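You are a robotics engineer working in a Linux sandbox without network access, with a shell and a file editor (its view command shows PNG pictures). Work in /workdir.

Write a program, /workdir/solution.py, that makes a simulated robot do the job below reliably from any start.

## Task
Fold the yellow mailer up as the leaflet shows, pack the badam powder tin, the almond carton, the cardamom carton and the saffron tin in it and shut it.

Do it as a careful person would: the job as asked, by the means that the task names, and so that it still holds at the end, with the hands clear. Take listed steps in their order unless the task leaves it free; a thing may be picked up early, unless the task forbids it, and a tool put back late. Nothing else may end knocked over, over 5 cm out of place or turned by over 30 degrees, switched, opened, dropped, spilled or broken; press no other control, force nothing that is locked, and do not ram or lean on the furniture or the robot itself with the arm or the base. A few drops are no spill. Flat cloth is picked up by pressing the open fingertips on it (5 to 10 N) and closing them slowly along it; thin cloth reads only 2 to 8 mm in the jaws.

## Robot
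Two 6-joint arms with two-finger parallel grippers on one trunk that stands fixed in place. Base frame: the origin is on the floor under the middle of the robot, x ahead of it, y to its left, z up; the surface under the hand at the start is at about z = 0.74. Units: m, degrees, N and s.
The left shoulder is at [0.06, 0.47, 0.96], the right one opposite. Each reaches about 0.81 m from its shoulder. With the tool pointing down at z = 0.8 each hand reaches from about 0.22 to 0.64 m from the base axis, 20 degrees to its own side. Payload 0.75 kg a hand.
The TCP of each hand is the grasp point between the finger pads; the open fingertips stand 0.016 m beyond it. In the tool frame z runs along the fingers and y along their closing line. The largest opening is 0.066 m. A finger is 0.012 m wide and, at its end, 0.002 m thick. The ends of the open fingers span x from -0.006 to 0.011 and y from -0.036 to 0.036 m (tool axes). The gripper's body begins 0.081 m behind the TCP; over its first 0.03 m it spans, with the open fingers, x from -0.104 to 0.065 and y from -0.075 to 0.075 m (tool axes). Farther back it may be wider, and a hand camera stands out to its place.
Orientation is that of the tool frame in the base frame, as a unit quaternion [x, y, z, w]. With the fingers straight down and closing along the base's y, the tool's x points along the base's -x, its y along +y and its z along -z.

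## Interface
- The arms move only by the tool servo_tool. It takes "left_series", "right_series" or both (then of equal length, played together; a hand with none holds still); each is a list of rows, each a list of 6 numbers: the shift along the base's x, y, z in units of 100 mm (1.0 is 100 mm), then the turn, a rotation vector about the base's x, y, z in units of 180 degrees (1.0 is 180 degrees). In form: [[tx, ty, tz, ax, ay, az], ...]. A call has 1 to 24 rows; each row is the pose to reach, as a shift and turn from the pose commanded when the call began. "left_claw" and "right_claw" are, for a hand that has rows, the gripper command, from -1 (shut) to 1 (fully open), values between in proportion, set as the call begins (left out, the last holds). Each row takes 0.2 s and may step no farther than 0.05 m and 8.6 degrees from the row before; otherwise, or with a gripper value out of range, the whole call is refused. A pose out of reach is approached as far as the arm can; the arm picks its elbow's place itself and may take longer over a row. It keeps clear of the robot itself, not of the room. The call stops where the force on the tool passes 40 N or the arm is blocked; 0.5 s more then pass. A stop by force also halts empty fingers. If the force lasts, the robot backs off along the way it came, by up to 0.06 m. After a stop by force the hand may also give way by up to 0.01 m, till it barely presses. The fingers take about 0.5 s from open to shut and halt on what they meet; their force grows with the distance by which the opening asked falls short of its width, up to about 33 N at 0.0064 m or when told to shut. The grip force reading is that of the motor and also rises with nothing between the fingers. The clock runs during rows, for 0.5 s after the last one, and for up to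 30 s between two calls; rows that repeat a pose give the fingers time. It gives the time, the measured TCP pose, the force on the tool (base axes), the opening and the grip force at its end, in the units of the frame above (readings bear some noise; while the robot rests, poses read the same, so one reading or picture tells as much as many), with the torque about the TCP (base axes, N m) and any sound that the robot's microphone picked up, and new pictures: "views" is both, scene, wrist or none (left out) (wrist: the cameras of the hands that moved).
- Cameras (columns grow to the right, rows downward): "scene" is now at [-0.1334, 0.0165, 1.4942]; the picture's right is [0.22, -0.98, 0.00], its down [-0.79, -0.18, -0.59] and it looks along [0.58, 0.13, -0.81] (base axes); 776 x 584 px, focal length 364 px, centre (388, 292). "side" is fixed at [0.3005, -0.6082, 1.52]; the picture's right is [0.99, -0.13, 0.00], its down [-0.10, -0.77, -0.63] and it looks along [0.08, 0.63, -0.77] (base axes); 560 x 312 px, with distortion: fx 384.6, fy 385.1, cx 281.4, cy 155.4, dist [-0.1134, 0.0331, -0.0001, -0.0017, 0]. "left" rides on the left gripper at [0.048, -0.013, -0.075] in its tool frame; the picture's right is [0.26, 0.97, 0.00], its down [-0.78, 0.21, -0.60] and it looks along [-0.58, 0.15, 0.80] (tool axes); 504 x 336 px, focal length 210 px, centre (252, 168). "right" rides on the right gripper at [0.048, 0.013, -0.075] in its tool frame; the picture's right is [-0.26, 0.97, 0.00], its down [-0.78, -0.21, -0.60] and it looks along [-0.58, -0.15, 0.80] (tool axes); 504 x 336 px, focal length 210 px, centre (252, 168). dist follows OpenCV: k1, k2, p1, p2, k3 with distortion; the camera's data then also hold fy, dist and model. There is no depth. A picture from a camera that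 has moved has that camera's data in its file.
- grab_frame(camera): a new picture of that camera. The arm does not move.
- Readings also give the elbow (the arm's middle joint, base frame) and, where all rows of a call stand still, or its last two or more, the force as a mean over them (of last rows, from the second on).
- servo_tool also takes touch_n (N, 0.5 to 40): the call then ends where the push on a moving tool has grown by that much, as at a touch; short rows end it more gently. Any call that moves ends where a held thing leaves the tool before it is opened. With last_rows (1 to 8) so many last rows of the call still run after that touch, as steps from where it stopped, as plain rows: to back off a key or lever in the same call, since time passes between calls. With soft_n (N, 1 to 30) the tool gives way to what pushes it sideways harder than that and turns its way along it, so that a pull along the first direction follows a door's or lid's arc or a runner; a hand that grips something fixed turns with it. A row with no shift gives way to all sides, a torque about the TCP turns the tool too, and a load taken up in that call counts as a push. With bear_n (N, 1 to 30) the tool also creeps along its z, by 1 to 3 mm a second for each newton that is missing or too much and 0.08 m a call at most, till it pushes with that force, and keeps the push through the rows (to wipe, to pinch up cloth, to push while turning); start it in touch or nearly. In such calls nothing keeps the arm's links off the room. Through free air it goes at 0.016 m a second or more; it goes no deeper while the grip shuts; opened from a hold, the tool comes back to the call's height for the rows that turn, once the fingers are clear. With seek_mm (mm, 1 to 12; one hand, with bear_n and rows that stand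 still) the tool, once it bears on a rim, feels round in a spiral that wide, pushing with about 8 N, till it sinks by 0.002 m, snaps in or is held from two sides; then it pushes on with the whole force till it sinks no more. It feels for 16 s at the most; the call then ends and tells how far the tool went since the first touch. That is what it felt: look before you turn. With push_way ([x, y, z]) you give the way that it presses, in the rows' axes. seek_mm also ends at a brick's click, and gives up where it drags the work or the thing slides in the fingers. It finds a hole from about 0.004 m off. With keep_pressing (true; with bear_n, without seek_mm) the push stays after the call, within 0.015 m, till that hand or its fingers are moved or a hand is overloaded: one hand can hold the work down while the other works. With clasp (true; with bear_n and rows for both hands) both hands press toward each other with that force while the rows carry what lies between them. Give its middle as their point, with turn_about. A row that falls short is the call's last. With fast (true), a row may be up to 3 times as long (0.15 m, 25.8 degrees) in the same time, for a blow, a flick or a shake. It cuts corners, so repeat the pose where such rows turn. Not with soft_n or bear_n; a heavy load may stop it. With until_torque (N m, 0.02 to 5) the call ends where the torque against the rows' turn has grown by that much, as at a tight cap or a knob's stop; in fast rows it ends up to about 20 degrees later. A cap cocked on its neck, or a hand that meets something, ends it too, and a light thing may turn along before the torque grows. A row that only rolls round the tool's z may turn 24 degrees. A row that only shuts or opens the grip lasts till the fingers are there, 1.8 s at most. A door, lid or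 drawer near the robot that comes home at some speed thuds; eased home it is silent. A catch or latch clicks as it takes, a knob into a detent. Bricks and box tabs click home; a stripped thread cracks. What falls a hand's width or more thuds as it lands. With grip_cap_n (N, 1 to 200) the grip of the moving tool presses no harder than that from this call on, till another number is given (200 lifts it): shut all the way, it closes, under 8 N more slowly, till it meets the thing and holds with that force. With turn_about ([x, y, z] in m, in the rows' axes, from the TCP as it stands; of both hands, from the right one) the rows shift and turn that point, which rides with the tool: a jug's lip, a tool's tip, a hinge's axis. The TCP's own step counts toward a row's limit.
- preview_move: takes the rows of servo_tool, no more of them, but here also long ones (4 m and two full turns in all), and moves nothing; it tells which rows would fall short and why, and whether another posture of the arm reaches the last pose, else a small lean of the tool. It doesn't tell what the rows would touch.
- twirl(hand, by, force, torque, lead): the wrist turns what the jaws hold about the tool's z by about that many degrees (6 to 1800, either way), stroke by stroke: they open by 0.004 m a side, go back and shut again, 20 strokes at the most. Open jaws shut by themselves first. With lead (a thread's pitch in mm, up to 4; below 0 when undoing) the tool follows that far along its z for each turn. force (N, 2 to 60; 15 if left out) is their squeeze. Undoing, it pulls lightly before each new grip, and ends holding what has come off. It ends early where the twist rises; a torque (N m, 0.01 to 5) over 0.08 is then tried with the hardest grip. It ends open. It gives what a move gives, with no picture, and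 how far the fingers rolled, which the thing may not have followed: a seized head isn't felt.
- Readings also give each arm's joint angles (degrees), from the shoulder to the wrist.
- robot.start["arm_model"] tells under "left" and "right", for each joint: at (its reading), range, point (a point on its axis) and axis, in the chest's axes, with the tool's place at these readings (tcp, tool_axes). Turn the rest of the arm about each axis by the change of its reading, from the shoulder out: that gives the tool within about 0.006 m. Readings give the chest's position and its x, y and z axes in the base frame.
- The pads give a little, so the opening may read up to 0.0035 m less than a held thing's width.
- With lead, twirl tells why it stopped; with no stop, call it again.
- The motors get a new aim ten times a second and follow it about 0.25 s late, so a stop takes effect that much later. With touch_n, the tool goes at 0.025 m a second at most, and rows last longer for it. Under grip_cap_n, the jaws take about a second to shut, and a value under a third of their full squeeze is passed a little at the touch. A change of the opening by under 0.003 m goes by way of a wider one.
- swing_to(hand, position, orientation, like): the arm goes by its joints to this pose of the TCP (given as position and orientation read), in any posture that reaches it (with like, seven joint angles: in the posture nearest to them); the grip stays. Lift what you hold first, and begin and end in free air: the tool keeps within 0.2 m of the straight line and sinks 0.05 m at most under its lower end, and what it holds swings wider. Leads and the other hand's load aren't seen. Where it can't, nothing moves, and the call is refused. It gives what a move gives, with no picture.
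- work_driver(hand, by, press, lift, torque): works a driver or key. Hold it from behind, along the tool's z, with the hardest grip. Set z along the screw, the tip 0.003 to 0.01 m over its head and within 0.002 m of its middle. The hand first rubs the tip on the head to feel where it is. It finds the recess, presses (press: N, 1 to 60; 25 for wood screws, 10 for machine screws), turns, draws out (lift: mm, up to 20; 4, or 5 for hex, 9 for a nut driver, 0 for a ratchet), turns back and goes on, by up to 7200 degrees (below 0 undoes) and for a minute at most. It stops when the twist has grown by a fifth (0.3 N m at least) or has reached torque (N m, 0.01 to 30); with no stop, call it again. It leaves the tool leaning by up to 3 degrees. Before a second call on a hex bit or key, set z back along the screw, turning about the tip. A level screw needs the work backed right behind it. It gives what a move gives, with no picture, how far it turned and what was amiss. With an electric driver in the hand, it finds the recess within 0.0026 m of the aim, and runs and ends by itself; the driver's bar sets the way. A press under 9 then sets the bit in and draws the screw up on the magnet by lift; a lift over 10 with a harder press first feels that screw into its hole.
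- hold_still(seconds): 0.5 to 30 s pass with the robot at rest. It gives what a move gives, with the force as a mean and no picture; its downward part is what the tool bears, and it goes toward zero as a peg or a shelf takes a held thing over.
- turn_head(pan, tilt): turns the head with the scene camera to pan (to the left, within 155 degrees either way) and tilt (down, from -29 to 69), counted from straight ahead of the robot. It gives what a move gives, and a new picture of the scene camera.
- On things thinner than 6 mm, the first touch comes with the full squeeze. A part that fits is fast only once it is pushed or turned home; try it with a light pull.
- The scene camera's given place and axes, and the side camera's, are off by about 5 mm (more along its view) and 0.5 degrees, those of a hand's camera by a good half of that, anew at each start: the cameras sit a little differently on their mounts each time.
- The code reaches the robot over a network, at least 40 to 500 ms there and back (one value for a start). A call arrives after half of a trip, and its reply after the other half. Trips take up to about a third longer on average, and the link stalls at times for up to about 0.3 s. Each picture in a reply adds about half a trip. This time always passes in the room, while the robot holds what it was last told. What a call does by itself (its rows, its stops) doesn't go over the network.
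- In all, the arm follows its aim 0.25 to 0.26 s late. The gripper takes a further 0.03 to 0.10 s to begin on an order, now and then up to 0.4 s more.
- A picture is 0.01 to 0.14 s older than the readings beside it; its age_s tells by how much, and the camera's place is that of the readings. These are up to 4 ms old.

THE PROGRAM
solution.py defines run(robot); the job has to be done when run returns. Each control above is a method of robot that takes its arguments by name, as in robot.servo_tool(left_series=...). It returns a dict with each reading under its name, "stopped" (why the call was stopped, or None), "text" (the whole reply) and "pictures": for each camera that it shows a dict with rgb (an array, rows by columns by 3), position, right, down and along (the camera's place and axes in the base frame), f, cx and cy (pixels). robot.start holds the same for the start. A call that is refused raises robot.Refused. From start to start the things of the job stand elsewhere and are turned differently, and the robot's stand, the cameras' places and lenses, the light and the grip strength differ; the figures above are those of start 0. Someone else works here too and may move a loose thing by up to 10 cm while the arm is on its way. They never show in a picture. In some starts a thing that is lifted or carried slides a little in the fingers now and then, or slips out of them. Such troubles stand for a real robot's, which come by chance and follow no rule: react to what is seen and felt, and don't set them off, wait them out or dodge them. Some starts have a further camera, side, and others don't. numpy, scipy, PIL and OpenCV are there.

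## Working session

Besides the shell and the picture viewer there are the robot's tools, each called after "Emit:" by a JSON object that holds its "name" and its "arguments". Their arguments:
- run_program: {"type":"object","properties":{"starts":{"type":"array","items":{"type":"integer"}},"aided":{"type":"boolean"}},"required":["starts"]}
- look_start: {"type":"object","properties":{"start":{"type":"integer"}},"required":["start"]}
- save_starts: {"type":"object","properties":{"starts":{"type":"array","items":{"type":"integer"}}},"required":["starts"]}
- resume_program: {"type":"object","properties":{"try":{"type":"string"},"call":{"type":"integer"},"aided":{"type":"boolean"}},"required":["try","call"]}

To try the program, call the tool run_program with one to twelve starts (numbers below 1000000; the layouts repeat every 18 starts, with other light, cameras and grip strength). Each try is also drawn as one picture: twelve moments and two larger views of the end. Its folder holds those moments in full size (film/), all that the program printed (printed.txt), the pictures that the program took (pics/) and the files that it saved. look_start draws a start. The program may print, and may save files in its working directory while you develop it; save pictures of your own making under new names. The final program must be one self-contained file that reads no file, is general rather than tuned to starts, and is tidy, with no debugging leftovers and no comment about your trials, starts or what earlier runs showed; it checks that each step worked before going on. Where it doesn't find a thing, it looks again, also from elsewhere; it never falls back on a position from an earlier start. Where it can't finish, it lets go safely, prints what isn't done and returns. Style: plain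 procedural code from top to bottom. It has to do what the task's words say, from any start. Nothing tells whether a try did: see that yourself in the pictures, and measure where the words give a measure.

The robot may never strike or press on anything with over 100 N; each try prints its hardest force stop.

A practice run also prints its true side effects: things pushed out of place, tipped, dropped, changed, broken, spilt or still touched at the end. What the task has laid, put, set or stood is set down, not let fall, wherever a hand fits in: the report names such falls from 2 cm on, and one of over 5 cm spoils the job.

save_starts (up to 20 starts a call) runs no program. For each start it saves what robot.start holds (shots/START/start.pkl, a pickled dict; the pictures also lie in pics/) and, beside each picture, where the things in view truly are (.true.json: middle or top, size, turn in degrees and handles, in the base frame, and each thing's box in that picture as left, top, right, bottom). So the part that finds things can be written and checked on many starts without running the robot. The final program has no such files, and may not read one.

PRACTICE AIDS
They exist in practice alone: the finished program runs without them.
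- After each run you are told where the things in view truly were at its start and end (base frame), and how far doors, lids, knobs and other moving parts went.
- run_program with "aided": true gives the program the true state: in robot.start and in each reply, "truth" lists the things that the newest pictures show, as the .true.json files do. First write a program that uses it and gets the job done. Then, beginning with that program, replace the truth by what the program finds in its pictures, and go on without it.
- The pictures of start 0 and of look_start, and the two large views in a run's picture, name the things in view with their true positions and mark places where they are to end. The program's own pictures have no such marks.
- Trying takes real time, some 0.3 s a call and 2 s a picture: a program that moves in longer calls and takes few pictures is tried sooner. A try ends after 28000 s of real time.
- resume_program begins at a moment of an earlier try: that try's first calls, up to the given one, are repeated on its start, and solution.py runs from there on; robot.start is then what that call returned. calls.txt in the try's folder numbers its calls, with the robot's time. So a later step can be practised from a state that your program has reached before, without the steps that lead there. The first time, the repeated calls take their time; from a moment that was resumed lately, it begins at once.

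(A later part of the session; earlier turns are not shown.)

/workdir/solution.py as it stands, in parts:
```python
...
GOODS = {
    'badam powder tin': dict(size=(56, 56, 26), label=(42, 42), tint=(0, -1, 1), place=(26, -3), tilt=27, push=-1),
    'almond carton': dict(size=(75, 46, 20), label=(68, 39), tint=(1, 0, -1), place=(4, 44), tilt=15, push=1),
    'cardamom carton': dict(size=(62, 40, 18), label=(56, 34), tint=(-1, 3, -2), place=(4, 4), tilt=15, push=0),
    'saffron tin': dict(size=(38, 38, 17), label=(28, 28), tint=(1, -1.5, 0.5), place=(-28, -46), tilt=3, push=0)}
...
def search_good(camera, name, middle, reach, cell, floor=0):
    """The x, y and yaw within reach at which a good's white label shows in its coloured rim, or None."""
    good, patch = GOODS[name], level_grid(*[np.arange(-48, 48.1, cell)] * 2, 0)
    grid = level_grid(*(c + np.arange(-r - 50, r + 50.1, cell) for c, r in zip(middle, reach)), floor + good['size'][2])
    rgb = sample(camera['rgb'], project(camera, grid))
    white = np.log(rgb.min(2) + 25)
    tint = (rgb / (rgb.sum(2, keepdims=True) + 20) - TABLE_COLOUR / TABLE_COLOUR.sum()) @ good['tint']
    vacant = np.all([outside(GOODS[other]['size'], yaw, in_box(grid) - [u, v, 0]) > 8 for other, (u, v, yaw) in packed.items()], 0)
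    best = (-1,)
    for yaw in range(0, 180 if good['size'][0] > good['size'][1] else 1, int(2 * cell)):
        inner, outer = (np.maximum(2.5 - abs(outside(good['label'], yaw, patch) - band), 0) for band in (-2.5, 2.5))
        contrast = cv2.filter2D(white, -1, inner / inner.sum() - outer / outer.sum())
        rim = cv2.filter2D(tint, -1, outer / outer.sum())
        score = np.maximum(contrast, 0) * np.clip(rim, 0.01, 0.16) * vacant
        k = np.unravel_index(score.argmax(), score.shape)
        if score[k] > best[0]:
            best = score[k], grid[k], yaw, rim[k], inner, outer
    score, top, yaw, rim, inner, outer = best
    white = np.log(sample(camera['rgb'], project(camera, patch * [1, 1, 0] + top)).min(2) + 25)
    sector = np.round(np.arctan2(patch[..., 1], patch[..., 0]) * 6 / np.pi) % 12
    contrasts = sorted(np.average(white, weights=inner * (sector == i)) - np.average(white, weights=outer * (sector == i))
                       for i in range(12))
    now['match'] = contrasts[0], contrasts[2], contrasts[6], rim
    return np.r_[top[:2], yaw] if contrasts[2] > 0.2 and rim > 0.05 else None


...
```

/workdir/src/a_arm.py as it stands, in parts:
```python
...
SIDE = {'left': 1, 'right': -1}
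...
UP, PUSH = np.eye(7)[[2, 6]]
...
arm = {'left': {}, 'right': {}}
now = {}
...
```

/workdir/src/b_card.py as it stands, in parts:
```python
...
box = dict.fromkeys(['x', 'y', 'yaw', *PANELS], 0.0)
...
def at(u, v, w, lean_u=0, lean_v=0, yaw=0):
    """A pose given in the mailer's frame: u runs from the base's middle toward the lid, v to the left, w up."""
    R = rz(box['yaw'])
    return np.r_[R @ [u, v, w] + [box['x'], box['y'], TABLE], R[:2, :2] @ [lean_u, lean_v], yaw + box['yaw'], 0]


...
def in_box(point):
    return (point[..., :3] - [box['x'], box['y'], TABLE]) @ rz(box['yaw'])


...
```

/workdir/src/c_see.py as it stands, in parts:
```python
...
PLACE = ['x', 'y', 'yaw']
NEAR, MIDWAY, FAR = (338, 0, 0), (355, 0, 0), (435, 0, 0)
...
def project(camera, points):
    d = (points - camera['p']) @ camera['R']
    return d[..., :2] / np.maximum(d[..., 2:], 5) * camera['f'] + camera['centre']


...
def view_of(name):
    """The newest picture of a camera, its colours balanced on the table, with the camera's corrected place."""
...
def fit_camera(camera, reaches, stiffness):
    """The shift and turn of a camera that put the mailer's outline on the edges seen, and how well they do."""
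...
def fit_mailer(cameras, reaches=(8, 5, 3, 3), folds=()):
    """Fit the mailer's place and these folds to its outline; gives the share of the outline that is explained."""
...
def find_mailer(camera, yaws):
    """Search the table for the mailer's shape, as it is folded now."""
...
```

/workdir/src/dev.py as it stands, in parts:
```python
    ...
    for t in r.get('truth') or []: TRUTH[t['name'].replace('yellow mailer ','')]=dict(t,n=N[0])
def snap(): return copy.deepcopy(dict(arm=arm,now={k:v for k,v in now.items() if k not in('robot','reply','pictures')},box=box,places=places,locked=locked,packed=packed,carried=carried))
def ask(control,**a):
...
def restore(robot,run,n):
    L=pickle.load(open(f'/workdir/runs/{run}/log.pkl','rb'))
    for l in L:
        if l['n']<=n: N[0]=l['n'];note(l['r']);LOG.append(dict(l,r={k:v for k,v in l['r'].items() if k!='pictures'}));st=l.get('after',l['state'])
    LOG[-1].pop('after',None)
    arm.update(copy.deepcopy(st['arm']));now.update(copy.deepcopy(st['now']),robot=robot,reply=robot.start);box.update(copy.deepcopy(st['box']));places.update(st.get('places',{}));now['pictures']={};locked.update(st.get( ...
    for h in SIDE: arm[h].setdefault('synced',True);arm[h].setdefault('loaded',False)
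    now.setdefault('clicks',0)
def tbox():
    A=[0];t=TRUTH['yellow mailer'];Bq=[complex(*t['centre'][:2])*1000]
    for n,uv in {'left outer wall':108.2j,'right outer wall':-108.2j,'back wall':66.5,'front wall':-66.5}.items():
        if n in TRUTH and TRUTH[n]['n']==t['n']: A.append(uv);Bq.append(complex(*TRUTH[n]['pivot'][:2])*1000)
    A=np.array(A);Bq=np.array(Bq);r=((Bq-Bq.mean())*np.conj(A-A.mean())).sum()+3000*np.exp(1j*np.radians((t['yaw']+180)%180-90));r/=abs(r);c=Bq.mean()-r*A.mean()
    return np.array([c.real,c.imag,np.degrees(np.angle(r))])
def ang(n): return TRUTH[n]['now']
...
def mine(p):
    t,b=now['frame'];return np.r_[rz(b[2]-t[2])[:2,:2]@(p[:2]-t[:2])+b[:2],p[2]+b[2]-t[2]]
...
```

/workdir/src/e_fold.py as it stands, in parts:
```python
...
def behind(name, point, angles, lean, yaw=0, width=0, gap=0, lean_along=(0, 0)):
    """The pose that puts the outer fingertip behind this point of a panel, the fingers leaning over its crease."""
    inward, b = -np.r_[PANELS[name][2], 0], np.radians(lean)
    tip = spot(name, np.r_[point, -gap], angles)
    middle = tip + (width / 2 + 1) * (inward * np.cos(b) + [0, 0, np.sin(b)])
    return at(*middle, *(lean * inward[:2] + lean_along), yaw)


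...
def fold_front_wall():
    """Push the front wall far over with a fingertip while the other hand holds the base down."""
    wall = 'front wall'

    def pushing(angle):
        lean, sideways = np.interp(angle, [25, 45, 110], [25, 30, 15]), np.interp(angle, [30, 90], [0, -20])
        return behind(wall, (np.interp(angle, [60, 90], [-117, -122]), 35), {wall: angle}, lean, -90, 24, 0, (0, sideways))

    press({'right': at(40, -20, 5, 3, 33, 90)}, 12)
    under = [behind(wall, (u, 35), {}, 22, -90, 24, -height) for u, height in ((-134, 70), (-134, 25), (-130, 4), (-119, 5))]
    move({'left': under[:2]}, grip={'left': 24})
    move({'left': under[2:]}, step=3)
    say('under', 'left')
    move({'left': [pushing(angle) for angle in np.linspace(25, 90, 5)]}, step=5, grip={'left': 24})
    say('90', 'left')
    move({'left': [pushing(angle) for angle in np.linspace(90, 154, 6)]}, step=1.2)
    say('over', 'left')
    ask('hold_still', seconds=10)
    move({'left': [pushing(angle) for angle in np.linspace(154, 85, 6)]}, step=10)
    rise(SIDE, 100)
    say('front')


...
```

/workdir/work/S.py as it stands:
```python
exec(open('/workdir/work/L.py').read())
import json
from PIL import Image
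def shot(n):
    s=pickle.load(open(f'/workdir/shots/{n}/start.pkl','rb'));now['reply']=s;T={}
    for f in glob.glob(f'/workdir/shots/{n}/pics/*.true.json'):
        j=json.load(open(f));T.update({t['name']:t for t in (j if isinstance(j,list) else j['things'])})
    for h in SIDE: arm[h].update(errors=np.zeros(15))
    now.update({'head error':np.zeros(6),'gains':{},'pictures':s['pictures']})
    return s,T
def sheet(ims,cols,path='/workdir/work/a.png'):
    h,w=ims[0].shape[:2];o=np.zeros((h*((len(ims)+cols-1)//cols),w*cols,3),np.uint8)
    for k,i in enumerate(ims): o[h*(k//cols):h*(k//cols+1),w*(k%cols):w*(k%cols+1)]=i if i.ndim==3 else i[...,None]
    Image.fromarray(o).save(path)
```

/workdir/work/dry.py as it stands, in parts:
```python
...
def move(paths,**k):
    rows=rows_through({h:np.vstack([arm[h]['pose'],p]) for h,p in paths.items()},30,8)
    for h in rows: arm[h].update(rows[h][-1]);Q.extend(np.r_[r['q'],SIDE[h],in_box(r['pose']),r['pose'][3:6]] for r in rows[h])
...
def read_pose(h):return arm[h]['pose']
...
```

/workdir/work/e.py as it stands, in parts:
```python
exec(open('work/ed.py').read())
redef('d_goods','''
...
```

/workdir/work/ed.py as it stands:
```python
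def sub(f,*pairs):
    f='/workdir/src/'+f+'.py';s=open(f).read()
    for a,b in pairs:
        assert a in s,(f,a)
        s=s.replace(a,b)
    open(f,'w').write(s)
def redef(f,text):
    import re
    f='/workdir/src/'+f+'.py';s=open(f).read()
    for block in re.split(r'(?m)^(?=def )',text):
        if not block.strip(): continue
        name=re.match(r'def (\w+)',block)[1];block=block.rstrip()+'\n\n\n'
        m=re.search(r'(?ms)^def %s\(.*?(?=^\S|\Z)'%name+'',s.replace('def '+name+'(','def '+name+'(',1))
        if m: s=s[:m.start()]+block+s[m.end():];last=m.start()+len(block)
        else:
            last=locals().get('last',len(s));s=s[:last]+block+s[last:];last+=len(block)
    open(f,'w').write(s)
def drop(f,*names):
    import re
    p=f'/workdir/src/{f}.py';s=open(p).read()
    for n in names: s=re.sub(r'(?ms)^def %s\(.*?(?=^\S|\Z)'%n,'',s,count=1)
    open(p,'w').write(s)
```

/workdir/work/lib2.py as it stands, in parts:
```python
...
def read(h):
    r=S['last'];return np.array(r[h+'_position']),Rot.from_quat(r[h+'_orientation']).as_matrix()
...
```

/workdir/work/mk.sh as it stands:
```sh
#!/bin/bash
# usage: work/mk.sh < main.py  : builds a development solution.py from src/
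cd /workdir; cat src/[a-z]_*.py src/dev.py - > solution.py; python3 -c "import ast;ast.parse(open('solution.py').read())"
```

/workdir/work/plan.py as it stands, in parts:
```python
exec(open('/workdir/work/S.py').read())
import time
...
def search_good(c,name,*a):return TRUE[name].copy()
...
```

Emit:
{"name": "run_program", "arguments": {"starts": [607,612,602], "aided": true}}

```text
start 607: the program ran to its end; ended at 325 s after 124 calls; force stops 0; side effects: gift box is still touched; gift box front is still touched; picture: runs/095_start607/film.png
truly, at the start (base frame, m): yellow mailer middle [0.322, -0.011, 0.741], turned -83.0 degrees; badam powder tin middle [0.375, 0.282, 0.753], turned 122.0 degrees; yellow mailer inside top [0.326, -0.011, 0.743], turned -83.0 degrees; almond carton middle [0.599, 0.227, 0.75], turned 6.0 degrees; cardamom carton middle [0.347, -0.328, 0.749], turned 124.0 degrees; saffron tin middle [0.517, -0.237, 0.748], turned -144.0 degrees; yellow mailer left outer wall middle [0.304, 0.128, 0.741], turned to 0.0 degrees (shut 90.0, open 0.0); yellow mailer left wall top middle [0.299, 0.162, 0.741], turned to 0.0 degrees (shut 90.0, open 0.0); yellow mailer left back ear middle [0.4, 0.135, 0.741], turned to 0.0 degrees (shut 90.0, open 0.0); yellow mailer left inner wall middle [0.295, 0.196, 0.741], turned to 0.0 degrees (shut 90.0, open 0.0); yellow mailer left front ear middle [0.208, 0.11, 0.741], turned to -0.0 degrees (shut 90.0, open 0.0); yellow mailer back wall middle [0.419, 0.002, 0.741], turned to -0.0 degrees (shut 90.0, open 0.0); yellow mailer right outer wall middle [0.34, -0.15, 0.741], turned to 0.0 degrees (shut 90.0, open 0.0); yellow mailer right wall top middle [0.345, -0.184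, 0.741], turned to 0.0 degrees (shut 90.0, open 0.0); yellow mailer right front ear middle [0.244, -0.157, 0.741], turned to -0.0 degrees (shut 90.0, open 0.0); yellow mailer right inner wall middle [0.349, -0.218, 0.741], turned to 0.0 degrees (shut 90.0, open 0.0)
truly, at the end (base frame, m): yellow mailer middle [0.437, -0.001, 0.741], turned -91.0 degrees; badam powder tin middle [0.354, 0.287, 0.753], turned 122.0 degrees; yellow mailer inside top [0.441, -0.001, 0.743], turned -91.0 degrees; almond carton middle [0.599, 0.227, 0.75], turned 6.0 degrees; cardamom carton middle [0.347, -0.328, 0.749], turned 124.0 degrees; saffron tin middle [0.54, -0.269, 0.748], turned -144.0 degrees; yellow mailer front wall middle [0.396, 0.0, 0.759], turned to 145.9 degrees (shut 90.0, open 0.0); yellow mailer back wall middle [0.527, -0.002, 0.763], turned to 41.6 degrees (shut 90.0, open 0.0); yellow mailer left front ear middle [0.39, 0.132, 0.769], turned to -25.1 degrees (shut 90.0, open 0.0); yellow mailer left outer wall middle [0.439, 0.139, 0.741], turned to 0.0 degrees (shut 90.0, open 0.0); yellow mailer right back ear middle [0.522, -0.137, 0.764], turned to 5.5 degrees (shut 90.0, open 0.0); yellow mailer right outer wall middle [0.435, -0.141, 0.742], turned to 0.7 degrees (shut 90.0, open 0.0); yellow mailer right front ear middle [0.386, -0.132, 0.769], turned to -24.2 degrees (shut 90.0, open 0.0); yellow mailer lid middle [0.599, -0.003, 0.826], turned to -0.5 degrees (shut 90.0, open 0.0); yellow mailer left wall top middle [0.439, 0.174, 0.742], turned to 0.7 degrees (shut 90.0, open 0.0); yellow mailer left back ear middle [0.528, 0.133, 0.762], turned to 0.0 degrees (shut 90.0, open 0.0)
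truly, parts that move: yellow mailer left outer wall turns from 90 (shut) to 0 (open) degrees: 0 at the start, -7.8 to 0.2 on the way, 0 at the end; yellow mailer left wall top turns from 90 (shut) to 0 (open) degrees: 0 at the start, 0 to 6.2 on the way, 0.7 at the end; yellow mailer left back ear turns from 90 (shut) to 0 (open) degrees: 0 at the start, 0 to 0.1 on the way, 0 at the end; yellow mailer left inner wall turns from 90 (shut) to 0 (open) degrees: 0 at the start, 0 to 0 on the way, -0 at the end; yellow mailer left front ear turns from 90 (shut) to 0 (open) degrees: -0 at the start, -25.1 to 44 on the way, -25.1 at the end; yellow mailer back wall turns from 90 (shut) to 0 (open) degrees: -0 at the start, -0 to 100.6 on the way, 41.6 at the end; yellow mailer right outer wall turns from 90 (shut) to 0 (open) degrees: 0 at the start, 0 to 1.8 on the way, 0.7 at the end; yellow mailer right wall top turns from 90 (shut) to 0 (open) degrees: 0 at the start, 0 to 0.5 on the way, 0.5 at the end

start 612: the program ran to its end; ended at 350 s after 134 calls; force stops 0; side effects: gift box is still touched; gift box front is still touched; picture: runs/095_start612/film.png
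truly, at the start (base frame, m): yellow mailer middle [0.304, -0.055, 0.741], turned -75.0 degrees; badam powder tin middle [0.492, 0.294, 0.753], turned -32.0 degrees; yellow mailer inside top [0.308, -0.054, 0.743], turned -75.0 degrees; almond carton middle [0.391, 0.218, 0.75], turned -17.0 degrees; cardamom carton middle [0.569, -0.259, 0.749], turned -138.0 degrees; saffron tin middle [0.49, -0.243, 0.748], turned 14.0 degrees; yellow mailer left back ear middle [0.364, 0.1, 0.741], turned to 0.0 degrees (shut 90.0, open 0.0); yellow mailer left wall top middle [0.26, 0.115, 0.741], turned to 0.0 degrees (shut 90.0, open 0.0); yellow mailer left outer wall middle [0.269, 0.081, 0.741], turned to 0.0 degrees (shut 90.0, open 0.0); yellow mailer left inner wall middle [0.252, 0.148, 0.741], turned to 0.0 degrees (shut 90.0, open 0.0); yellow mailer right outer wall middle [0.339, -0.19, 0.741], turned to 0.0 degrees (shut 90.0, open 0.0); yellow mailer left lid wing middle [0.464, 0.111, 0.741], turned to 0.0 degrees (shut 90.0, open 0.0); yellow mailer right wall top middle [0.348, -0.224, 0.741], turned to 0.0 degrees (shut 90.0, open 0.0); yellow mailer right back ear middle [0.431, -0.161, 0.741], turned to 0.0 degrees (shut 90.0, open 0.0); yellow mailer back wall middle [0.399, -0.03, 0.741], turned to -0.0 degrees (shut 90.0, open 0.0); yellow mailer right front ear middle [0.244, -0.209, 0.741], turned to -0.0 degrees (shut 90.0, open 0.0)
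truly, at the end (base frame, m): yellow mailer middle [0.432, -0.004, 0.741], turned -91.0 degrees; badam powder tin middle [0.492, 0.294, 0.753], turned -32.0 degrees; yellow mailer inside top [0.436, -0.004, 0.743], turned -91.0 degrees; almond carton middle [0.353, 0.298, 0.75], turned -90.0 degrees; cardamom carton middle [0.569, -0.259, 0.749], turned -138.0 degrees; saffron tin middle [0.5, -0.314, 0.748], turned 14.0 degrees; yellow mailer front wall middle [0.392, -0.003, 0.758], turned to 147.3 degrees (shut 90.0, open 0.0); yellow mailer back wall middle [0.523, -0.005, 0.763], turned to 41.7 degrees (shut 90.0, open 0.0); yellow mailer left front ear middle [0.386, 0.128, 0.77], turned to -28.1 degrees (shut 90.0, open 0.0); yellow mailer left outer wall middle [0.435, 0.136, 0.741], turned to 0.0 degrees (shut 90.0, open 0.0); yellow mailer right back ear middle [0.518, -0.14, 0.763], turned to 4.3 degrees (shut 90.0, open 0.0); yellow mailer right outer wall middle [0.43, -0.144, 0.742], turned to 0.5 degrees (shut 90.0, open 0.0); yellow mailer right front ear middle [0.382, -0.134, 0.77], turned to -27.9 degrees (shut 90.0, open 0.0); yellow mailer lid middle [0.595, -0.006, 0.826], turned to -0.5 degrees (shut 90.0, open 0.0); yellow mailer left back ear middle [0.524, 0.13, 0.762], turned to 0.1 degrees (shut 90.0, open 0.0); yellow mailer left wall top middle [0.435, 0.171, 0.742], turned to 0.5 degrees (shut 90.0, open 0.0)
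truly, parts that move: yellow mailer left back ear turns from 90 (shut) to 0 (open) degrees: 0 at the start, 0 to 0.1 on the way, 0.1 at the end; yellow mailer left wall top turns from 90 (shut) to 0 (open) degrees: 0 at the start, 0 to 6.7 on the way, 0.5 at the end; yellow mailer left outer wall turns from 90 (shut) to 0 (open) degrees: 0 at the start, -8.4 to 0 on the way, 0 at the end; yellow mailer left inner wall turns from 90 (shut) to 0 (open) degrees: 0 at the start, 0 to 0 on the way, -0 at the end; yellow mailer right outer wall turns from 90 (shut) to 0 (open) degrees: 0 at the start, 0 to 1.9 on the way, 0.5 at the end; yellow mailer left lid wing turns from 90 (shut) to 0 (open) degrees: 0 at the start, 0 to 0.1 on the way, 0.1 at the end; yellow mailer right wall top turns from 90 (shut) to 0 (open) degrees: 0 at the start, 0 to 0.7 on the way, 0.7 at the end; yellow mailer right back ear turns from 90 (shut) to 0 (open) degrees: 0 at the start, -8.5 to 41.8 on the way, 4.3 at the end

start 602: the program ran to its end; ended at 307 s after 122 calls; force stops 0; side effects: gift box is still touched; gift box front is still touched; picture: runs/095_start602/film.png
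truly, at the start (base frame, m): yellow mailer middle [0.35, 0.03, 0.741], turned -64.0 degrees; badam powder tin middle [0.306, 0.319, 0.753], turned -25.0 degrees; yellow mailer inside top [0.353, 0.032, 0.743], turned -64.0 degrees; almond carton middle [0.435, 0.316, 0.75], turned -34.0 degrees; cardamom carton middle [0.294, -0.233, 0.749], turned 90.0 degrees; saffron tin middle [0.635, -0.344, 0.748], turned -105.0 degrees; yellow mailer left outer wall middle [0.289, 0.156, 0.741], turned to 0.0 degrees (shut 90.0, open 0.0); yellow mailer left wall top middle [0.274, 0.187, 0.741], turned to 0.0 degrees (shut 90.0, open 0.0); yellow mailer left back ear middle [0.378, 0.193, 0.741], turned to 0.0 degrees (shut 90.0, open 0.0); yellow mailer left inner wall middle [0.259, 0.218, 0.741], turned to 0.0 degrees (shut 90.0, open 0.0); yellow mailer left front ear middle [0.204, 0.109, 0.741], turned to -0.0 degrees (shut 90.0, open 0.0); yellow mailer back wall middle [0.438, 0.073, 0.741], turned to -0.0 degrees (shut 90.0, open 0.0); yellow mailer front wall middle [0.262, -0.013, 0.741], turned to 0.0 degrees (shut 90.0, open 0.0); yellow mailer right front ear middle [0.321, -0.134, 0.741], turned to -0.0 degrees (shut 90.0, open 0.0); yellow mailer left lid wing middle [0.474, 0.224, 0.741], turned to 0.0 degrees (shut 90.0, open 0.0); yellow mailer right outer wall middle [0.411, -0.096, 0.741], turned to 0.0 degrees (shut 90.0, open 0.0)
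truly, at the end (base frame, m): yellow mailer middle [0.429, 0.001, 0.741], turned -91.0 degrees; badam powder tin middle [0.306, 0.319, 0.753], turned -25.0 degrees; yellow mailer inside top [0.433, 0.0, 0.743], turned -91.0 degrees; almond carton middle [0.433, 0.336, 0.75], turned 0.0 degrees; cardamom carton middle [0.302, -0.281, 0.749], turned 0.0 degrees; saffron tin middle [0.635, -0.344, 0.748], turned -105.0 degrees; yellow mailer front wall middle [0.388, 0.001, 0.759], turned to 145.7 degrees (shut 90.0, open 0.0); yellow mailer back wall middle [0.519, -0.001, 0.763], turned to 42.1 degrees (shut 90.0, open 0.0); yellow mailer left front ear middle [0.382, 0.133, 0.769], turned to -24.8 degrees (shut 90.0, open 0.0); yellow mailer left outer wall middle [0.431, 0.141, 0.741], turned to 0.0 degrees (shut 90.0, open 0.0); yellow mailer right back ear middle [0.514, -0.135, 0.764], turned to 6.0 degrees (shut 90.0, open 0.0); yellow mailer right outer wall middle [0.427, -0.139, 0.742], turned to 0.7 degrees (shut 90.0, open 0.0); yellow mailer right front ear middle [0.379, -0.131, 0.769], turned to -23.9 degrees (shut 90.0, open 0.0); yellow mailer lid middle [0.591, -0.002, 0.827], turned to -0.4 degrees (shut 90.0, open 0.0); yellow mailer left wall top middle [0.432, 0.175, 0.742], turned to 0.5 degrees (shut 90.0, open 0.0); yellow mailer left back ear middle [0.52, 0.134, 0.762], turned to 0.1 degrees (shut 90.0, open 0.0)
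truly, parts that move: yellow mailer left outer wall turns from 90 (shut) to 0 (open) degrees: 0 at the start, -8.2 to 0.2 on the way, 0 at the end; yellow mailer left wall top turns from 90 (shut) to 0 (open) degrees: 0 at the start, 0 to 6.5 on the way, 0.5 at the end; yellow mailer left back ear turns from 90 (shut) to 0 (open) degrees: 0 at the start, 0 to 0.1 on the way, 0.1 at the end; yellow mailer left inner wall turns from 90 (shut) to 0 (open) degrees: 0 at the start, 0 to 0 on the way, -0 at the end; yellow mailer left front ear turns from 90 (shut) to 0 (open) degrees: -0 at the start, -24.8 to 44.1 on the way, -24.8 at the end; yellow mailer back wall turns from 90 (shut) to 0 (open) degrees: -0 at the start, -0 to 100.6 on the way, 42.1 at the end; yellow mailer front wall turns from 90 (shut) to 0 (open) degrees: 0 at the start, 0 to 145.7 on the way, 145.7 at the end; yellow mailer right front ear turns from 90 (shut) to 0 (open) degrees: -0 at the start, -23.9 to -0 on the way, -23.9 at the end
```

```bash
cd /workdir && for s in 607 612; do tail -14 runs/095_start$s/out.txt | cut -c1-170 | sed 's/  */ /g'; done; grep LOOK runs/095_start602/out.txt | cut -c1-60 | head -4
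```

```text
110 held fw16 lfe22 rfe0 low0.0 row0.0 [0.8 1.3 0.1] z-0.4 t0 [0 0 1] [ 8 -4 -3] [0 3 3] [-9 -9 27]
112 under fw13 lfe22 rfe0 low0.0 row0.0 [0.8 1.4 0.1] z-0.4 t0 [-3 1 0] [-8 13 5] [0 3 2] [-6 -7 27]
113 90 fw80 lfe22 rfe0 low0.0 row0.0 [1.4 1.4 0. ] z-0.4 t0 [-7 -1 -7] [ 3 -13 -8] [0 3 3] [-5 -6 27]
114 95 fw85 lfe22 rfe0 low0.0 row0.0 [1.4 1.4 0. ] z-0.4 t0 [-8 -1 -5] [-14 12 2] [0 3 2] [-4 -5 27]
115 101 fw92 lfe22 rfe0 low0.0 row0.0 [1.4 1.4 0. ] z-0.4 t0 [-7 -1 -4] [-14 15 2] [0 3 2] [-5 -6 27]
116 107 fw95 lfe22 rfe0 low-0.1 row0.0 [1.4 1.4 0. ] z-0.4 t0 [-10 -2 -3] [-19 16 5] [0 3 2] [-3 -5 27]
117 113 fw98 lfe22 rfe0 low-1.2 row0.4 [1.4 1.4 0. ] z0.6 t0 [-12 -4 -2] [-21 18 7] [1 3 3] [-5 -6 29]
118 119 fw104 lfe22 rfe0 low-3.6 row1.2 [1.8 1.4 0. ] z1.6 t1 [-13 -5 0] [-21 18 8] [1 3 3] [-4 -7 32]
119 125 fw110 lfe21 rfe-0 low-6.4 row1.5 [ 2.2 1.6 -0.1] z2.6 t1 [-12 -6 3] [-22 19 11] [2 3 4] [-5 -7 32]
120 131 fw114 lfe20 rfe-1 low-7.8 row1.8 [2.4 1.6 0. ] z3.6 t2 [-14 -8 5] [-24 17 11] [2 3 4] [-4 -5 31]
121 137 fw130 lfe0 rfe-1 low-0.0 row0.7 [ 3.2 1.4 -0.1] z-0.4 t0 [-8 -4 0] [-13 10 5] [2 3 2] [ 2 1 23]
122 143 fw135 lfe-1 rfe-2 low0.0 row0.7 [ 3.2 1.4 -0.1] z-0.4 t0 [-8 -4 1] [-16 12 7] [2 3 2] [ 3 3 24]
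123 149 fw141 lfe-12 rfe-11 low0.0 row0.7 [ 3.2 1.2 -0.3] z-0.4 t0 [-8 -4 2] [-18 15 10] [2 3 2] [-2 -3 24]
124 155 fw146 lfe-24 rfe-24 low0.0 row0.7 [ 3.2 1.2 -0.3] z-0.4 t0 [-8 -4 4] [-20 17 12] [2 3 2] [-2 -3 25]
120 held fw16 lfe22 rfe0 low0.0 row0.0 [ 1.4 -0.1 -0. ] z-0.4 t0 [0 0 1] [ 8 -5 -2] [1 2 1] [-2 -4 26]
122 under fw13 lfe22 rfe0 low0.0 row0.0 [1.3 0.2 0. ] z-0.4 t0 [-3 0 -1] [-7 12 3] [1 2 1] [-2 -4 27]
123 90 fw79 lfe22 rfe0 low0.0 row0.0 [ 1.5 0.2 -0.1] z0.6 t0 [-8 0 -7] [ 3 -12 -8] [1 2 1] [-9 -7 25]
124 95 fw88 lfe22 rfe0 low0.0 row0.0 [ 1.5 0.4 -0.2] z-0.4 t0 [-6 -2 -4] [-13 13 1] [1 2 1] [-8 -6 24]
125 101 fw93 lfe22 rfe0 low0.0 row0.0 [ 1.5 0.4 -0.2] z-0.4 t0 [-7 -2 -3] [-13 13 1] [1 2 1] [-8 -6 26]
126 107 fw96 lfe22 rfe0 low-0.1 row0.0 [ 1.5 0.4 -0.2] z0.6 t0 [-10 -3 -2] [-17 15 3] [2 2 1] [-7 -6 24]
127 113 fw99 lfe21 rfe0 low-1.5 row0.5 [ 1.5 0.4 -0.2] z0.6 t0 [-12 -4 -1] [-21 16 8] [1 2 1] [-6 -6 29]
128 119 fw106 lfe21 rfe0 low-4.5 row1.5 [ 1.7 0.4 -0.2] z1.6 t1 [-12 -6 1] [-21 17 8] [2 2 2] [-6 -7 29]
129 125 fw112 lfe21 rfe-0 low-6.8 row1.6 [ 1.9 0.6 -0.1] z2.6 t2 [-12 -7 3] [-21 16 11] [2 2 3] [-7 -7 29]
130 131 fw116 lfe20 rfe-1 low-8.4 row1.9 [ 2.3 0.6 -0.1] z3.6 t2 [-12 -8 6] [-23 17 12] [3 2 4] [-5 -6 30]
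131 137 fw130 lfe0 rfe-1 low-0.0 row0.8 [ 2.5 -0.2 -0.2] z-0.4 t0 [-7 -4 1] [-13 10 5] [2 2 1] [-1 -2 25]
132 143 fw137 lfe-3 rfe-3 low0.0 row0.5 [ 2.5 -0.2 -0.2] z-0.4 t0 [-6 -4 2] [-18 16 7] [2 2 1] [ 0 -3 24]
133 149 fw143 lfe-17 rfe-15 low0.0 row0.5 [ 2.5 -0.2 -0.2] z-0.4 t0 [-6 -4 2] [-19 17 9] [2 2 1] [-1 -3 25]
134 155 fw147 lfe-28 rfe-28 low0.0 row0.5 [ 2.5 -0.2 -0.2] z-0.4 t0 [-6 -4 4] [-19 17 11] [2 2 1] [-2 -2 25]
52 LOOK q0.95 e[-0.3  0.3  0. ] ;  
60 LOOK q0.96 e[-0.3 -0.  -0.2] ; rbe:15 
74 LOOK q0.93 e[-0.1  0.2 -0.1] ; bw:46 rbe:6 
85 LOOK q0.93 e[-0.7  0.3 -0.1] ;  
```

```bash
cd /workdir && for r in 086 087 089 091; do for f in runs/${r}_*/out.txt; do awk -v f=$f '/MARK/{m=$0} /STOP/ && !/left the tool/ {if (m ~ /front wall/) {print f; print "  " p; print "  " $0; getline; print "  " $0}} {p=$0}' $f; done; done | cut -c1-150; ls -d runs/08[679]_* runs/091_* | wc -l
```

```text
runs/086_start314/out.txt
  116 90 fw:80 | l off -7 -1 -7 F18 w24.9 
  117 STOP stopped in row 17 (right hand): the force on the tool passed its limit at 40 N (the readin
  117 stopped in row 17 (right hand): the force on the tool passed its limit fw:87 x:462 
runs/086_start318/out.txt
  MARK 92 the front wall does not stay up
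  95 STOP stopped in row 8 (right hand): the force on the tool passed its limit at 40 N (the reading
  95 stopped in row 8 (right hand): the force on the tool passed its limit  lfe:10 
runs/091_start502/out.txt
  85 90 fw:79 | l off -8 -1 -7 F17 w24.6 
  86 STOP stopped in row 20 (left hand): the force on the tool passed its limit at 40 N (the reading
  86 stopped in row 20 (left hand): the force on the tool passed its limit  fw:68 lfe:17 x:475 y:-5 z:2 yaw:-4 tilt:2 
runs/091_start511/out.txt
  97 90 fw:80 | l off -8 -2 -7 F16 w24.6 
  98 STOP stopped in row 21 (right hand): the force on the tool passed its limit at 40 N (the readin
  98 stopped in row 21 (right hand): the force on the tool passed its limit fw:104 lfe:6 x:456 
34
```

```bash
cd /workdir; cat > work/fw4.py <<'E'
def main(robot):
    restore(robot,RUN,CALL)
    wall = 'front wall'
    def pushing(angle):
        lean, sideways = np.interp(angle, [25, 45, 110], [25, 30, 15]), np.interp(angle, [30, 90], [0, -20])
        return behind(wall, (np.interp(angle, [60, 90], [-117, -122]), 35), {wall: angle}, lean, -90, 24, 0, (0, sideways))
    def rep(t):
        T=TRUTH['yellow mailer'];r=now['reply']
        print(N[0],t,'fw%.0f lfe%.0f'%tuple(ang(n) for n in('front wall','left front ear')),(mine(tbox())-[box[k] for k in PLACE]).round(1),
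          *[x for h in SIDE for x in((in_box(read_pose(h))-in_box(arm[h]['pose'])).round().astype(int),np.round(r[h+'_wrist_force']).astype(int))])
    braced=at(32, -20, 5, 3, 33, 90)+12*PUSH
    for part in ((90,103),(116,129),(141,154)):
        move({'left': [pushing(a) for a in part],'right':braced}, step=3);rep(part[1])
E
(echo "RUN,CALL='091_start502',85"; cat work/fw4.py) | work/mk.sh
```

```text
(no output)
```

Emit:
{"name": "resume_program", "arguments": {"try": "091_start502", "call": 85, "aided": true}}

```text
start 502: the program ran to its end; ended at 250 s after 3 calls; force stops 0; side effects: gift box is still touched; gift box front is still touched; picture: runs/096_start502/film.png
truly, at the start (base frame, m): yellow mailer middle [0.331, 0.026, 0.741], turned -68.0 degrees; badam powder tin middle [0.35, 0.29, 0.753], turned 107.0 degrees; yellow mailer inside top [0.335, 0.028, 0.743], turned -68.0 degrees; almond carton middle [0.537, 0.329, 0.75], turned -40.0 degrees; cardamom carton middle [0.512, -0.318, 0.749], turned -51.0 degrees; saffron tin middle [0.263, -0.301, 0.748], turned 75.0 degrees; yellow mailer left back ear middle [0.37, 0.188, 0.741], turned to 0.0 degrees (shut 90.0, open 0.0); yellow mailer left lid wing middle [0.467, 0.212, 0.741], turned to 0.0 degrees (shut 90.0, open 0.0); yellow mailer left outer wall middle [0.278, 0.156, 0.741], turned to 0.0 degrees (shut 90.0, open 0.0); yellow mailer left wall top middle [0.265, 0.189, 0.741], turned to 0.0 degrees (shut 90.0, open 0.0); yellow mailer back wall middle [0.422, 0.063, 0.741], turned to -0.0 degrees (shut 90.0, open 0.0); yellow mailer left inner wall middle [0.252, 0.22, 0.741], turned to 0.0 degrees (shut 90.0, open 0.0); yellow mailer lid middle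 [0.511, 0.099, 0.741], turned to -0.0 degrees (shut 90.0, open 0.0); yellow mailer right front ear middle [0.292, -0.135, 0.741], turned to -0.0 degrees (shut 90.0, open 0.0); yellow mailer right outer wall middle [0.383, -0.103, 0.741], turned to 0.0 degrees (shut 90.0, open 0.0); yellow mailer right wall top middle [0.396, -0.136, 0.741], turned to 0.0 degrees (shut 90.0, open 0.0)
truly, at the end (base frame, m): yellow mailer middle [0.44, -0.003, 0.741], turned -92.0 degrees; badam powder tin middle [0.35, 0.29, 0.753], turned 107.0 degrees; yellow mailer inside top [0.444, -0.003, 0.743], turned -92.0 degrees; almond carton middle [0.537, 0.329, 0.75], turned -40.0 degrees; cardamom carton middle [0.512, -0.318, 0.749], turned -51.0 degrees; saffron tin middle [0.263, -0.301, 0.748], turned 75.0 degrees; yellow mailer front wall middle [0.399, -0.001, 0.76], turned to 144.6 degrees (shut 90.0, open 0.0); yellow mailer back wall middle [0.531, -0.006, 0.762], turned to 41.5 degrees (shut 90.0, open 0.0); yellow mailer left front ear middle [0.397, 0.132, 0.768], turned to -21.3 degrees (shut 90.0, open 0.0); yellow mailer left outer wall middle [0.446, 0.137, 0.742], turned to 0.2 degrees (shut 90.0, open 0.0); yellow mailer right back ear middle [0.523, -0.141, 0.763], turned to 4.4 degrees (shut 90.0, open 0.0); yellow mailer right outer wall middle [0.435, -0.143, 0.742], turned to 0.6 degrees (shut 90.0, open 0.0); yellow mailer right front ear middle [0.388, -0.134, 0.767], turned to -20.2 degrees (shut 90.0, open 0.0); yellow mailer lid middle [0.603, -0.009, 0.826], turned to -0.6 degrees (shut 90.0, open 0.0); yellow mailer left wall top middle [0.447, 0.172, 0.742], turned to 1.1 degrees (shut 90.0, open 0.0); yellow mailer left back ear middle [0.534, 0.129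, 0.762], turned to 0.1 degrees (shut 90.0, open 0.0)
truly, parts that move: yellow mailer left back ear turns from 90 (shut) to 0 (open) degrees: 0 at the start, 0 to 0.1 on the way, 0.1 at the end; yellow mailer left lid wing turns from 90 (shut) to 0 (open) degrees: 0 at the start, 0 to 0 on the way, 0 at the end; yellow mailer left outer wall turns from 90 (shut) to 0 (open) degrees: 0 at the start, -0.2 to 0.2 on the way, 0.2 at the end; yellow mailer left wall top turns from 90 (shut) to 0 (open) degrees: 0 at the start, 0 to 1.3 on the way, 1.1 at the end; yellow mailer back wall turns from 90 (shut) to 0 (open) degrees: -0 at the start, -0 to 41.5 on the way, 41.5 at the end; yellow mailer left inner wall turns from 90 (shut) to 0 (open) degrees: 0 at the start, 0 to 0 on the way, 0 at the end; yellow mailer lid turns from 90 (shut) to 0 (open) degrees: -0 at the start, -0.6 to -0 on the way, -0.6 at the end; yellow mailer right front ear turns from 90 (shut) to 0 (open) degrees: -0 at the start, -20.2 to -0 on the way, -20.2 at the end
```

```bash
cd /workdir && cat runs/096_start502/out.txt | cut -c1-170; cat runs/092_start502/out.txt | cut -c1-120
```

```text
86 103 fw94 lfe22 [-0.2 -1.8 -1.5] [-8 -2 -3] [-14  12   2] [ 5 -3  1] [18 12  9]
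87 129 fw122 lfe2 [ 0.6 -2.6 -1.9] [-9 -3 -1] [-15  10   5] [ 4 -4  1] [12  6 10]
88 154 fw144 lfe-21 [ 1.4 -3.  -1.9] [-9 -4  5] [-19  16  13] [ 4 -5  1] [ 9  4 11]
86 100 bw:41 fw:89 lfe:22 rbe:4 x:441 | l off -9 0 -6 F18 w24.4 | r off 0 1 0 F27 w0.2 
87 108 fw:96 | l off -10 0 -4 F26 w25.2 | r off 1 1 0 F27 w0.2 
88 116 fw:103 low:-3 lwt:3 z:2 | l off -11 -2 -1 F31 w25.2 | r off 1 1 1 F31 w0.2 
89 124 fw:111 low:-6 lwt:5 | l off -11 -3 2 F33 w25.2 | r off 2 1 2 F31 w0.2 
90 132 fw:124 lfe:1 low:-0 lwt:0 z:0 | l off -7 -3 0 F17 w24.0 | r off 2 1 0 F24 w0.2 
91 140 fw:134 | l off -6 -3 1 F20 w24.0 | r off 2 1 0 F26 w0.2 
92 147 fw:140 lfe:-11 rfe:-11 | l off -6 -3 2 F25 w24.7 | r off 2 0 0 F26 w0.2 
93 154 fw:146 lfe:-26 rfe:-25 | l off -6 -3 4 F30 w24.7 | r off 2 0 0 F25 w0.2 
```

```bash
cd /workdir && python3 - <<'E'
exec(open('work/ed.py').read())
sub('e_fold',("    move({'left': [pushing(angle) for angle in np.linspace(90, 154, 6)]}, step=1.2)",
"    braced = at(32, -20, 5, 3, 33, 90) + 12 * PUSH\n    move({'left': [pushing(angle) for angle in np.linspace(90, 154, 6)], 'right': braced}, step=2)"),
("while the other hand holds the base down.\"\"\"\n    wall = 'front wall'","while the other hand holds the base down and draws against the push.\"\"\"\n    wall = 'front wall'"))
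E
cat work/L.py; ls shots
```

```text
import glob,pickle,sys
for _f in sorted(glob.glob('/workdir/src/[a-z]_*.py')): exec(compile(open(_f).read(),_f,'exec'))
np.set_printoptions(precision=2,suppress=True,linewidth=200)
def load(run): return pickle.load(open(glob.glob(f'/workdir/runs/{run}'+('' if '_' in run else '_*')+'/log.pkl')[0],'rb'))
0
1
10
11
12
13
14
15
16
17
2
3
4
5
6
7
8
9
```

Emit:
{"name": "save_starts", "arguments": {"starts": [9000,9001,9002,9003,9004,9005,9006,9007,9008,9009,9010,9011,9012,9013,9014,9015,9016,9017,9018,9019]}}

```text
shots/9000: start.pkl, pics/000_scene.true.json, pics/000_right.true.json, pics/000_left.true.json, pics/000_side.true.json
shots/9001: start.pkl, pics/000_scene.true.json, pics/000_right.true.json, pics/000_left.true.json, pics/000_side.true.json
shots/9002: start.pkl, pics/000_scene.true.json, pics/000_right.true.json, pics/000_left.true.json, pics/000_side.true.json
shots/9003: start.pkl, pics/000_scene.true.json, pics/000_right.true.json, pics/000_left.true.json, pics/000_side.true.json
shots/9004: start.pkl, pics/000_scene.true.json, pics/000_right.true.json, pics/000_left.true.json, pics/000_side.true.json
shots/9005: start.pkl, pics/000_scene.true.json, pics/000_right.true.json, pics/000_left.true.json, pics/000_side.true.json
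shots/9006: start.pkl, pics/000_scene.true.json, pics/000_right.true.json, pics/000_left.true.json, pics/000_side.true.json
shots/9007: start.pkl, pics/000_scene.true.json, pics/000_right.true.json, pics/000_left.true.json, pics/000_side.true.json
shots/9008: start.pkl, pics/000_scene.true.json, pics/000_right.true.json, pics/000_left.true.json, pics/000_side.true.json
shots/9009: start.pkl, pics/000_scene.true.json, pics/000_right.true.json, pics/000_left.true.json, pics/000_side.true.json
shots/9010: start.pkl, pics/000_scene.true.json, pics/000_right.true.json, pics/000_left.true.json, pics/000_side.true.json
shots/9011: start.pkl, pics/000_scene.true.json, pics/000_right.true.json, pics/000_left.true.json, pics/000_side.true.json
shots/9012: start.pkl, pics/000_scene.true.json, pics/000_right.true.json, pics/000_left.true.json, pics/000_side.true.json
shots/9013: start.pkl, pics/000_scene.true.json, pics/000_right.true.json, pics/000_left.true.json, pics/000_side.true.json
shots/9014: start.pkl, pics/000_scene.true.json, pics/000_right.true.json, pics/000_left.true.json, pics/000_side.true.json
shots/9015: start.pkl, pics/000_scene.true.json, pics/000_right.true.json, pics/000_left.true.json, pics/000_side.true.json
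shots/9016: start.pkl, pics/000_scene.true.json, pics/000_right.true.json, pics/000_left.true.json, pics/000_side.true.json
shots/9017: start.pkl, pics/000_scene.true.json, pics/000_right.true.json, pics/000_left.true.json, pics/000_side.true.json
shots/9018: start.pkl, pics/000_scene.true.json, pics/000_right.true.json, pics/000_left.true.json, pics/000_side.true.json
shots/9019: start.pkl, pics/000_scene.true.json, pics/000_right.true.json, pics/000_left.true.json, pics/000_side.true.json
```

Emit:
{"name": "save_starts", "arguments": {"starts": [9020,9021,9022,9023,9024,9025,9026,9027,9028,9029,9030,9031,9032,9033,9034,9035,9036,9037,9038,9039]}}

```text
shots/9020: start.pkl, pics/000_scene.true.json, pics/000_right.true.json, pics/000_left.true.json, pics/000_side.true.json
shots/9021: start.pkl, pics/000_scene.true.json, pics/000_right.true.json, pics/000_left.true.json, pics/000_side.true.json
shots/9022: start.pkl, pics/000_scene.true.json, pics/000_right.true.json, pics/000_left.true.json, pics/000_side.true.json
shots/9023: start.pkl, pics/000_scene.true.json, pics/000_right.true.json, pics/000_left.true.json, pics/000_side.true.json
shots/9024: start.pkl, pics/000_scene.true.json, pics/000_right.true.json, pics/000_left.true.json, pics/000_side.true.json
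shots/9025: start.pkl, pics/000_scene.true.json, pics/000_right.true.json, pics/000_left.true.json, pics/000_side.true.json
shots/9026: start.pkl, pics/000_scene.true.json, pics/000_right.true.json, pics/000_left.true.json, pics/000_side.true.json
shots/9027: start.pkl, pics/000_scene.true.json, pics/000_right.true.json, pics/000_left.true.json, pics/000_side.true.json
shots/9028: start.pkl, pics/000_scene.true.json, pics/000_right.true.json, pics/000_left.true.json, pics/000_side.true.json
shots/9029: start.pkl, pics/000_scene.true.json, pics/000_right.true.json, pics/000_left.true.json, pics/000_side.true.json
shots/9030: start.pkl, pics/000_scene.true.json, pics/000_right.true.json, pics/000_left.true.json, pics/000_side.true.json
shots/9031: start.pkl, pics/000_scene.true.json, pics/000_right.true.json, pics/000_left.true.json, pics/000_side.true.json
shots/9032: start.pkl, pics/000_scene.true.json, pics/000_right.true.json, pics/000_left.true.json, pics/000_side.true.json
shots/9033: start.pkl, pics/000_scene.true.json, pics/000_right.true.json, pics/000_left.true.json, pics/000_side.true.json
shots/9034: start.pkl, pics/000_scene.true.json, pics/000_right.true.json, pics/000_left.true.json, pics/000_side.true.json
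shots/9035: start.pkl, pics/000_scene.true.json, pics/000_right.true.json, pics/000_left.true.json, pics/000_side.true.json
shots/9036: start.pkl, pics/000_scene.true.json, pics/000_right.true.json, pics/000_left.true.json, pics/000_side.true.json
shots/9037: start.pkl, pics/000_scene.true.json, pics/000_right.true.json, pics/000_left.true.json, pics/000_side.true.json
shots/9038: start.pkl, pics/000_scene.true.json, pics/000_right.true.json, pics/000_left.true.json, pics/000_side.true.json
shots/9039: start.pkl, pics/000_scene.true.json, pics/000_right.true.json, pics/000_left.true.json, pics/000_side.true.json
```

```bash
cd /workdir && cat > work/shots.py <<'E'
exec(open('/workdir/work/S.py').read())
def one(n):
    s,T=shot(n)
    for k in box: box[k]=0
    box.update(zip(PLACE,NEAR))
    c=view_of('scene');find_mailer(c,range(-180,180,3));fit_mailer([c])
    e,_,close=fit_camera(c,(6,4,3),np.repeat([0.2,2],3));now['head error']=e;c=view_of('scene');q=fit_mailer([c])
    t=T['yellow mailer'];off=np.array([box['x']-t['centre'][0]*1000,box['y']-t['centre'][1]*1000])
    out=[]
    for g in GOODS:
        p=search_good(c,g,(430,-50),(200,430),2)
        d=-1 if p is None or g not in T else np.hypot(*(p[:2]-off-np.array(T[g]['centre'][:2])*1000))
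        out.append((d,now['match'][1],now['match'][3]))
    return n,close.sum(),close.mean(),q,off,np.array(out),now['gains'].get('scene')
from multiprocessing import Pool
cv2.setNumThreads(1)
R=Pool(4).map(one,range(int(sys.argv[1]),int(sys.argv[2])))
print('min close',min(r[1] for r in R),min(r[2] for r in R),'q',min(r[3] for r in R),'off max',np.abs([r[4] for r in R]).max(0))
G=np.array([r[5] for r in R]);ok=G[...,0]>=0
for i,g in enumerate(GOODS): print(g,'err max %.1f'%G[ok[:,i],i,0].max(),'contrast',np.sort(G[ok[:,i],i,1])[:3],'tint',np.sort(G[ok[:,i],i,2])[:3],'missed',[(r[0],*r[5][i,1:].round(2).tolist()) for r in R if r[5][i,0]<0])
print('gains',np.min([r[6] for r in R],0),np.max([r[6] for r in R],0))
E
python3 work/shots.py 9000 9040
```

```text
min close 227 0.9790794979079498 q 0.9790794979079498 off max [18.75 13.38]
badam powder tin err max 5.6 contrast [0.53 0.53 0.54] tint [0.1  0.12 0.12] missed [(9014, 0.1, 0.09), (9028, -0.15, 0.09), (9032, -0.05, 0.09)]
almond carton err max 6.4 contrast [0.23 0.24 0.36] tint [0.14 0.16 0.17] missed [(9003, 0.01, 0.1)]
cardamom carton err max 14.9 contrast [0.2  0.37 0.45] tint [0.14 0.15 0.15] missed [(9021, 0.02, 0.13), (9028, 0.08, 0.17), (9039, 0.15, 0.16)]
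saffron tin err max 697.4 contrast [0.3  0.4  0.48] tint [0.15 0.17 0.18] missed []
gains [0.82 0.9  0.88] [1.49 1.59 1.67]
```

```bash
cd /workdir && cat > work/t.py <<'E'
exec(open('/workdir/work/shots.py').read().split("print('min close'")[0].replace('range(int(sys.argv[1]),int(sys.argv[2]))','range(9000,9040)'))
ims=[]
for r in R:
    for i,g in enumerate(GOODS):
        if r[5][i,0]<0 or r[5][i,0]>10 or r[5][i,1]<0.35:
            s,T=shot(r[0]);c=view_of('scene');p=search_good(c,g,(430,-50),(200,430),2)
            pts=[np.array(T[g]['centre'])*1000] if g in T else []
            if r[5][i,0]>30: pts.append(np.r_[p[:2],757])
            print(r[0],g,r[5][i],len(pts))
            for q in pts:
                x,y=project(c,q).astype(int);ims.append(cv2.resize(s['pictures']['scene']['rgb'][y-36:y+36,x-36:x+36],(180,180)))
sheet(ims,6)
E
python3 work/t.py
```

```text
9003 almond carton [-1.    0.01  0.1 ] 1
9008 saffron tin [697.43   0.3    0.15] 2
9012 cardamom carton [14.88  0.2   0.18] 1
9014 badam powder tin [-1.    0.1   0.09] 1
9016 almond carton [3.32 0.23 0.19] 1
9021 cardamom carton [-1.    0.02  0.13] 1
9028 badam powder tin [-1.   -0.15  0.09] 1
9028 cardamom carton [-1.    0.08  0.17] 1
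9031 almond carton [3.9  0.24 0.16] 1
9032 badam powder tin [-1.   -0.05  0.09] 1
9039 cardamom carton [-1.    0.15  0.16] 1
```

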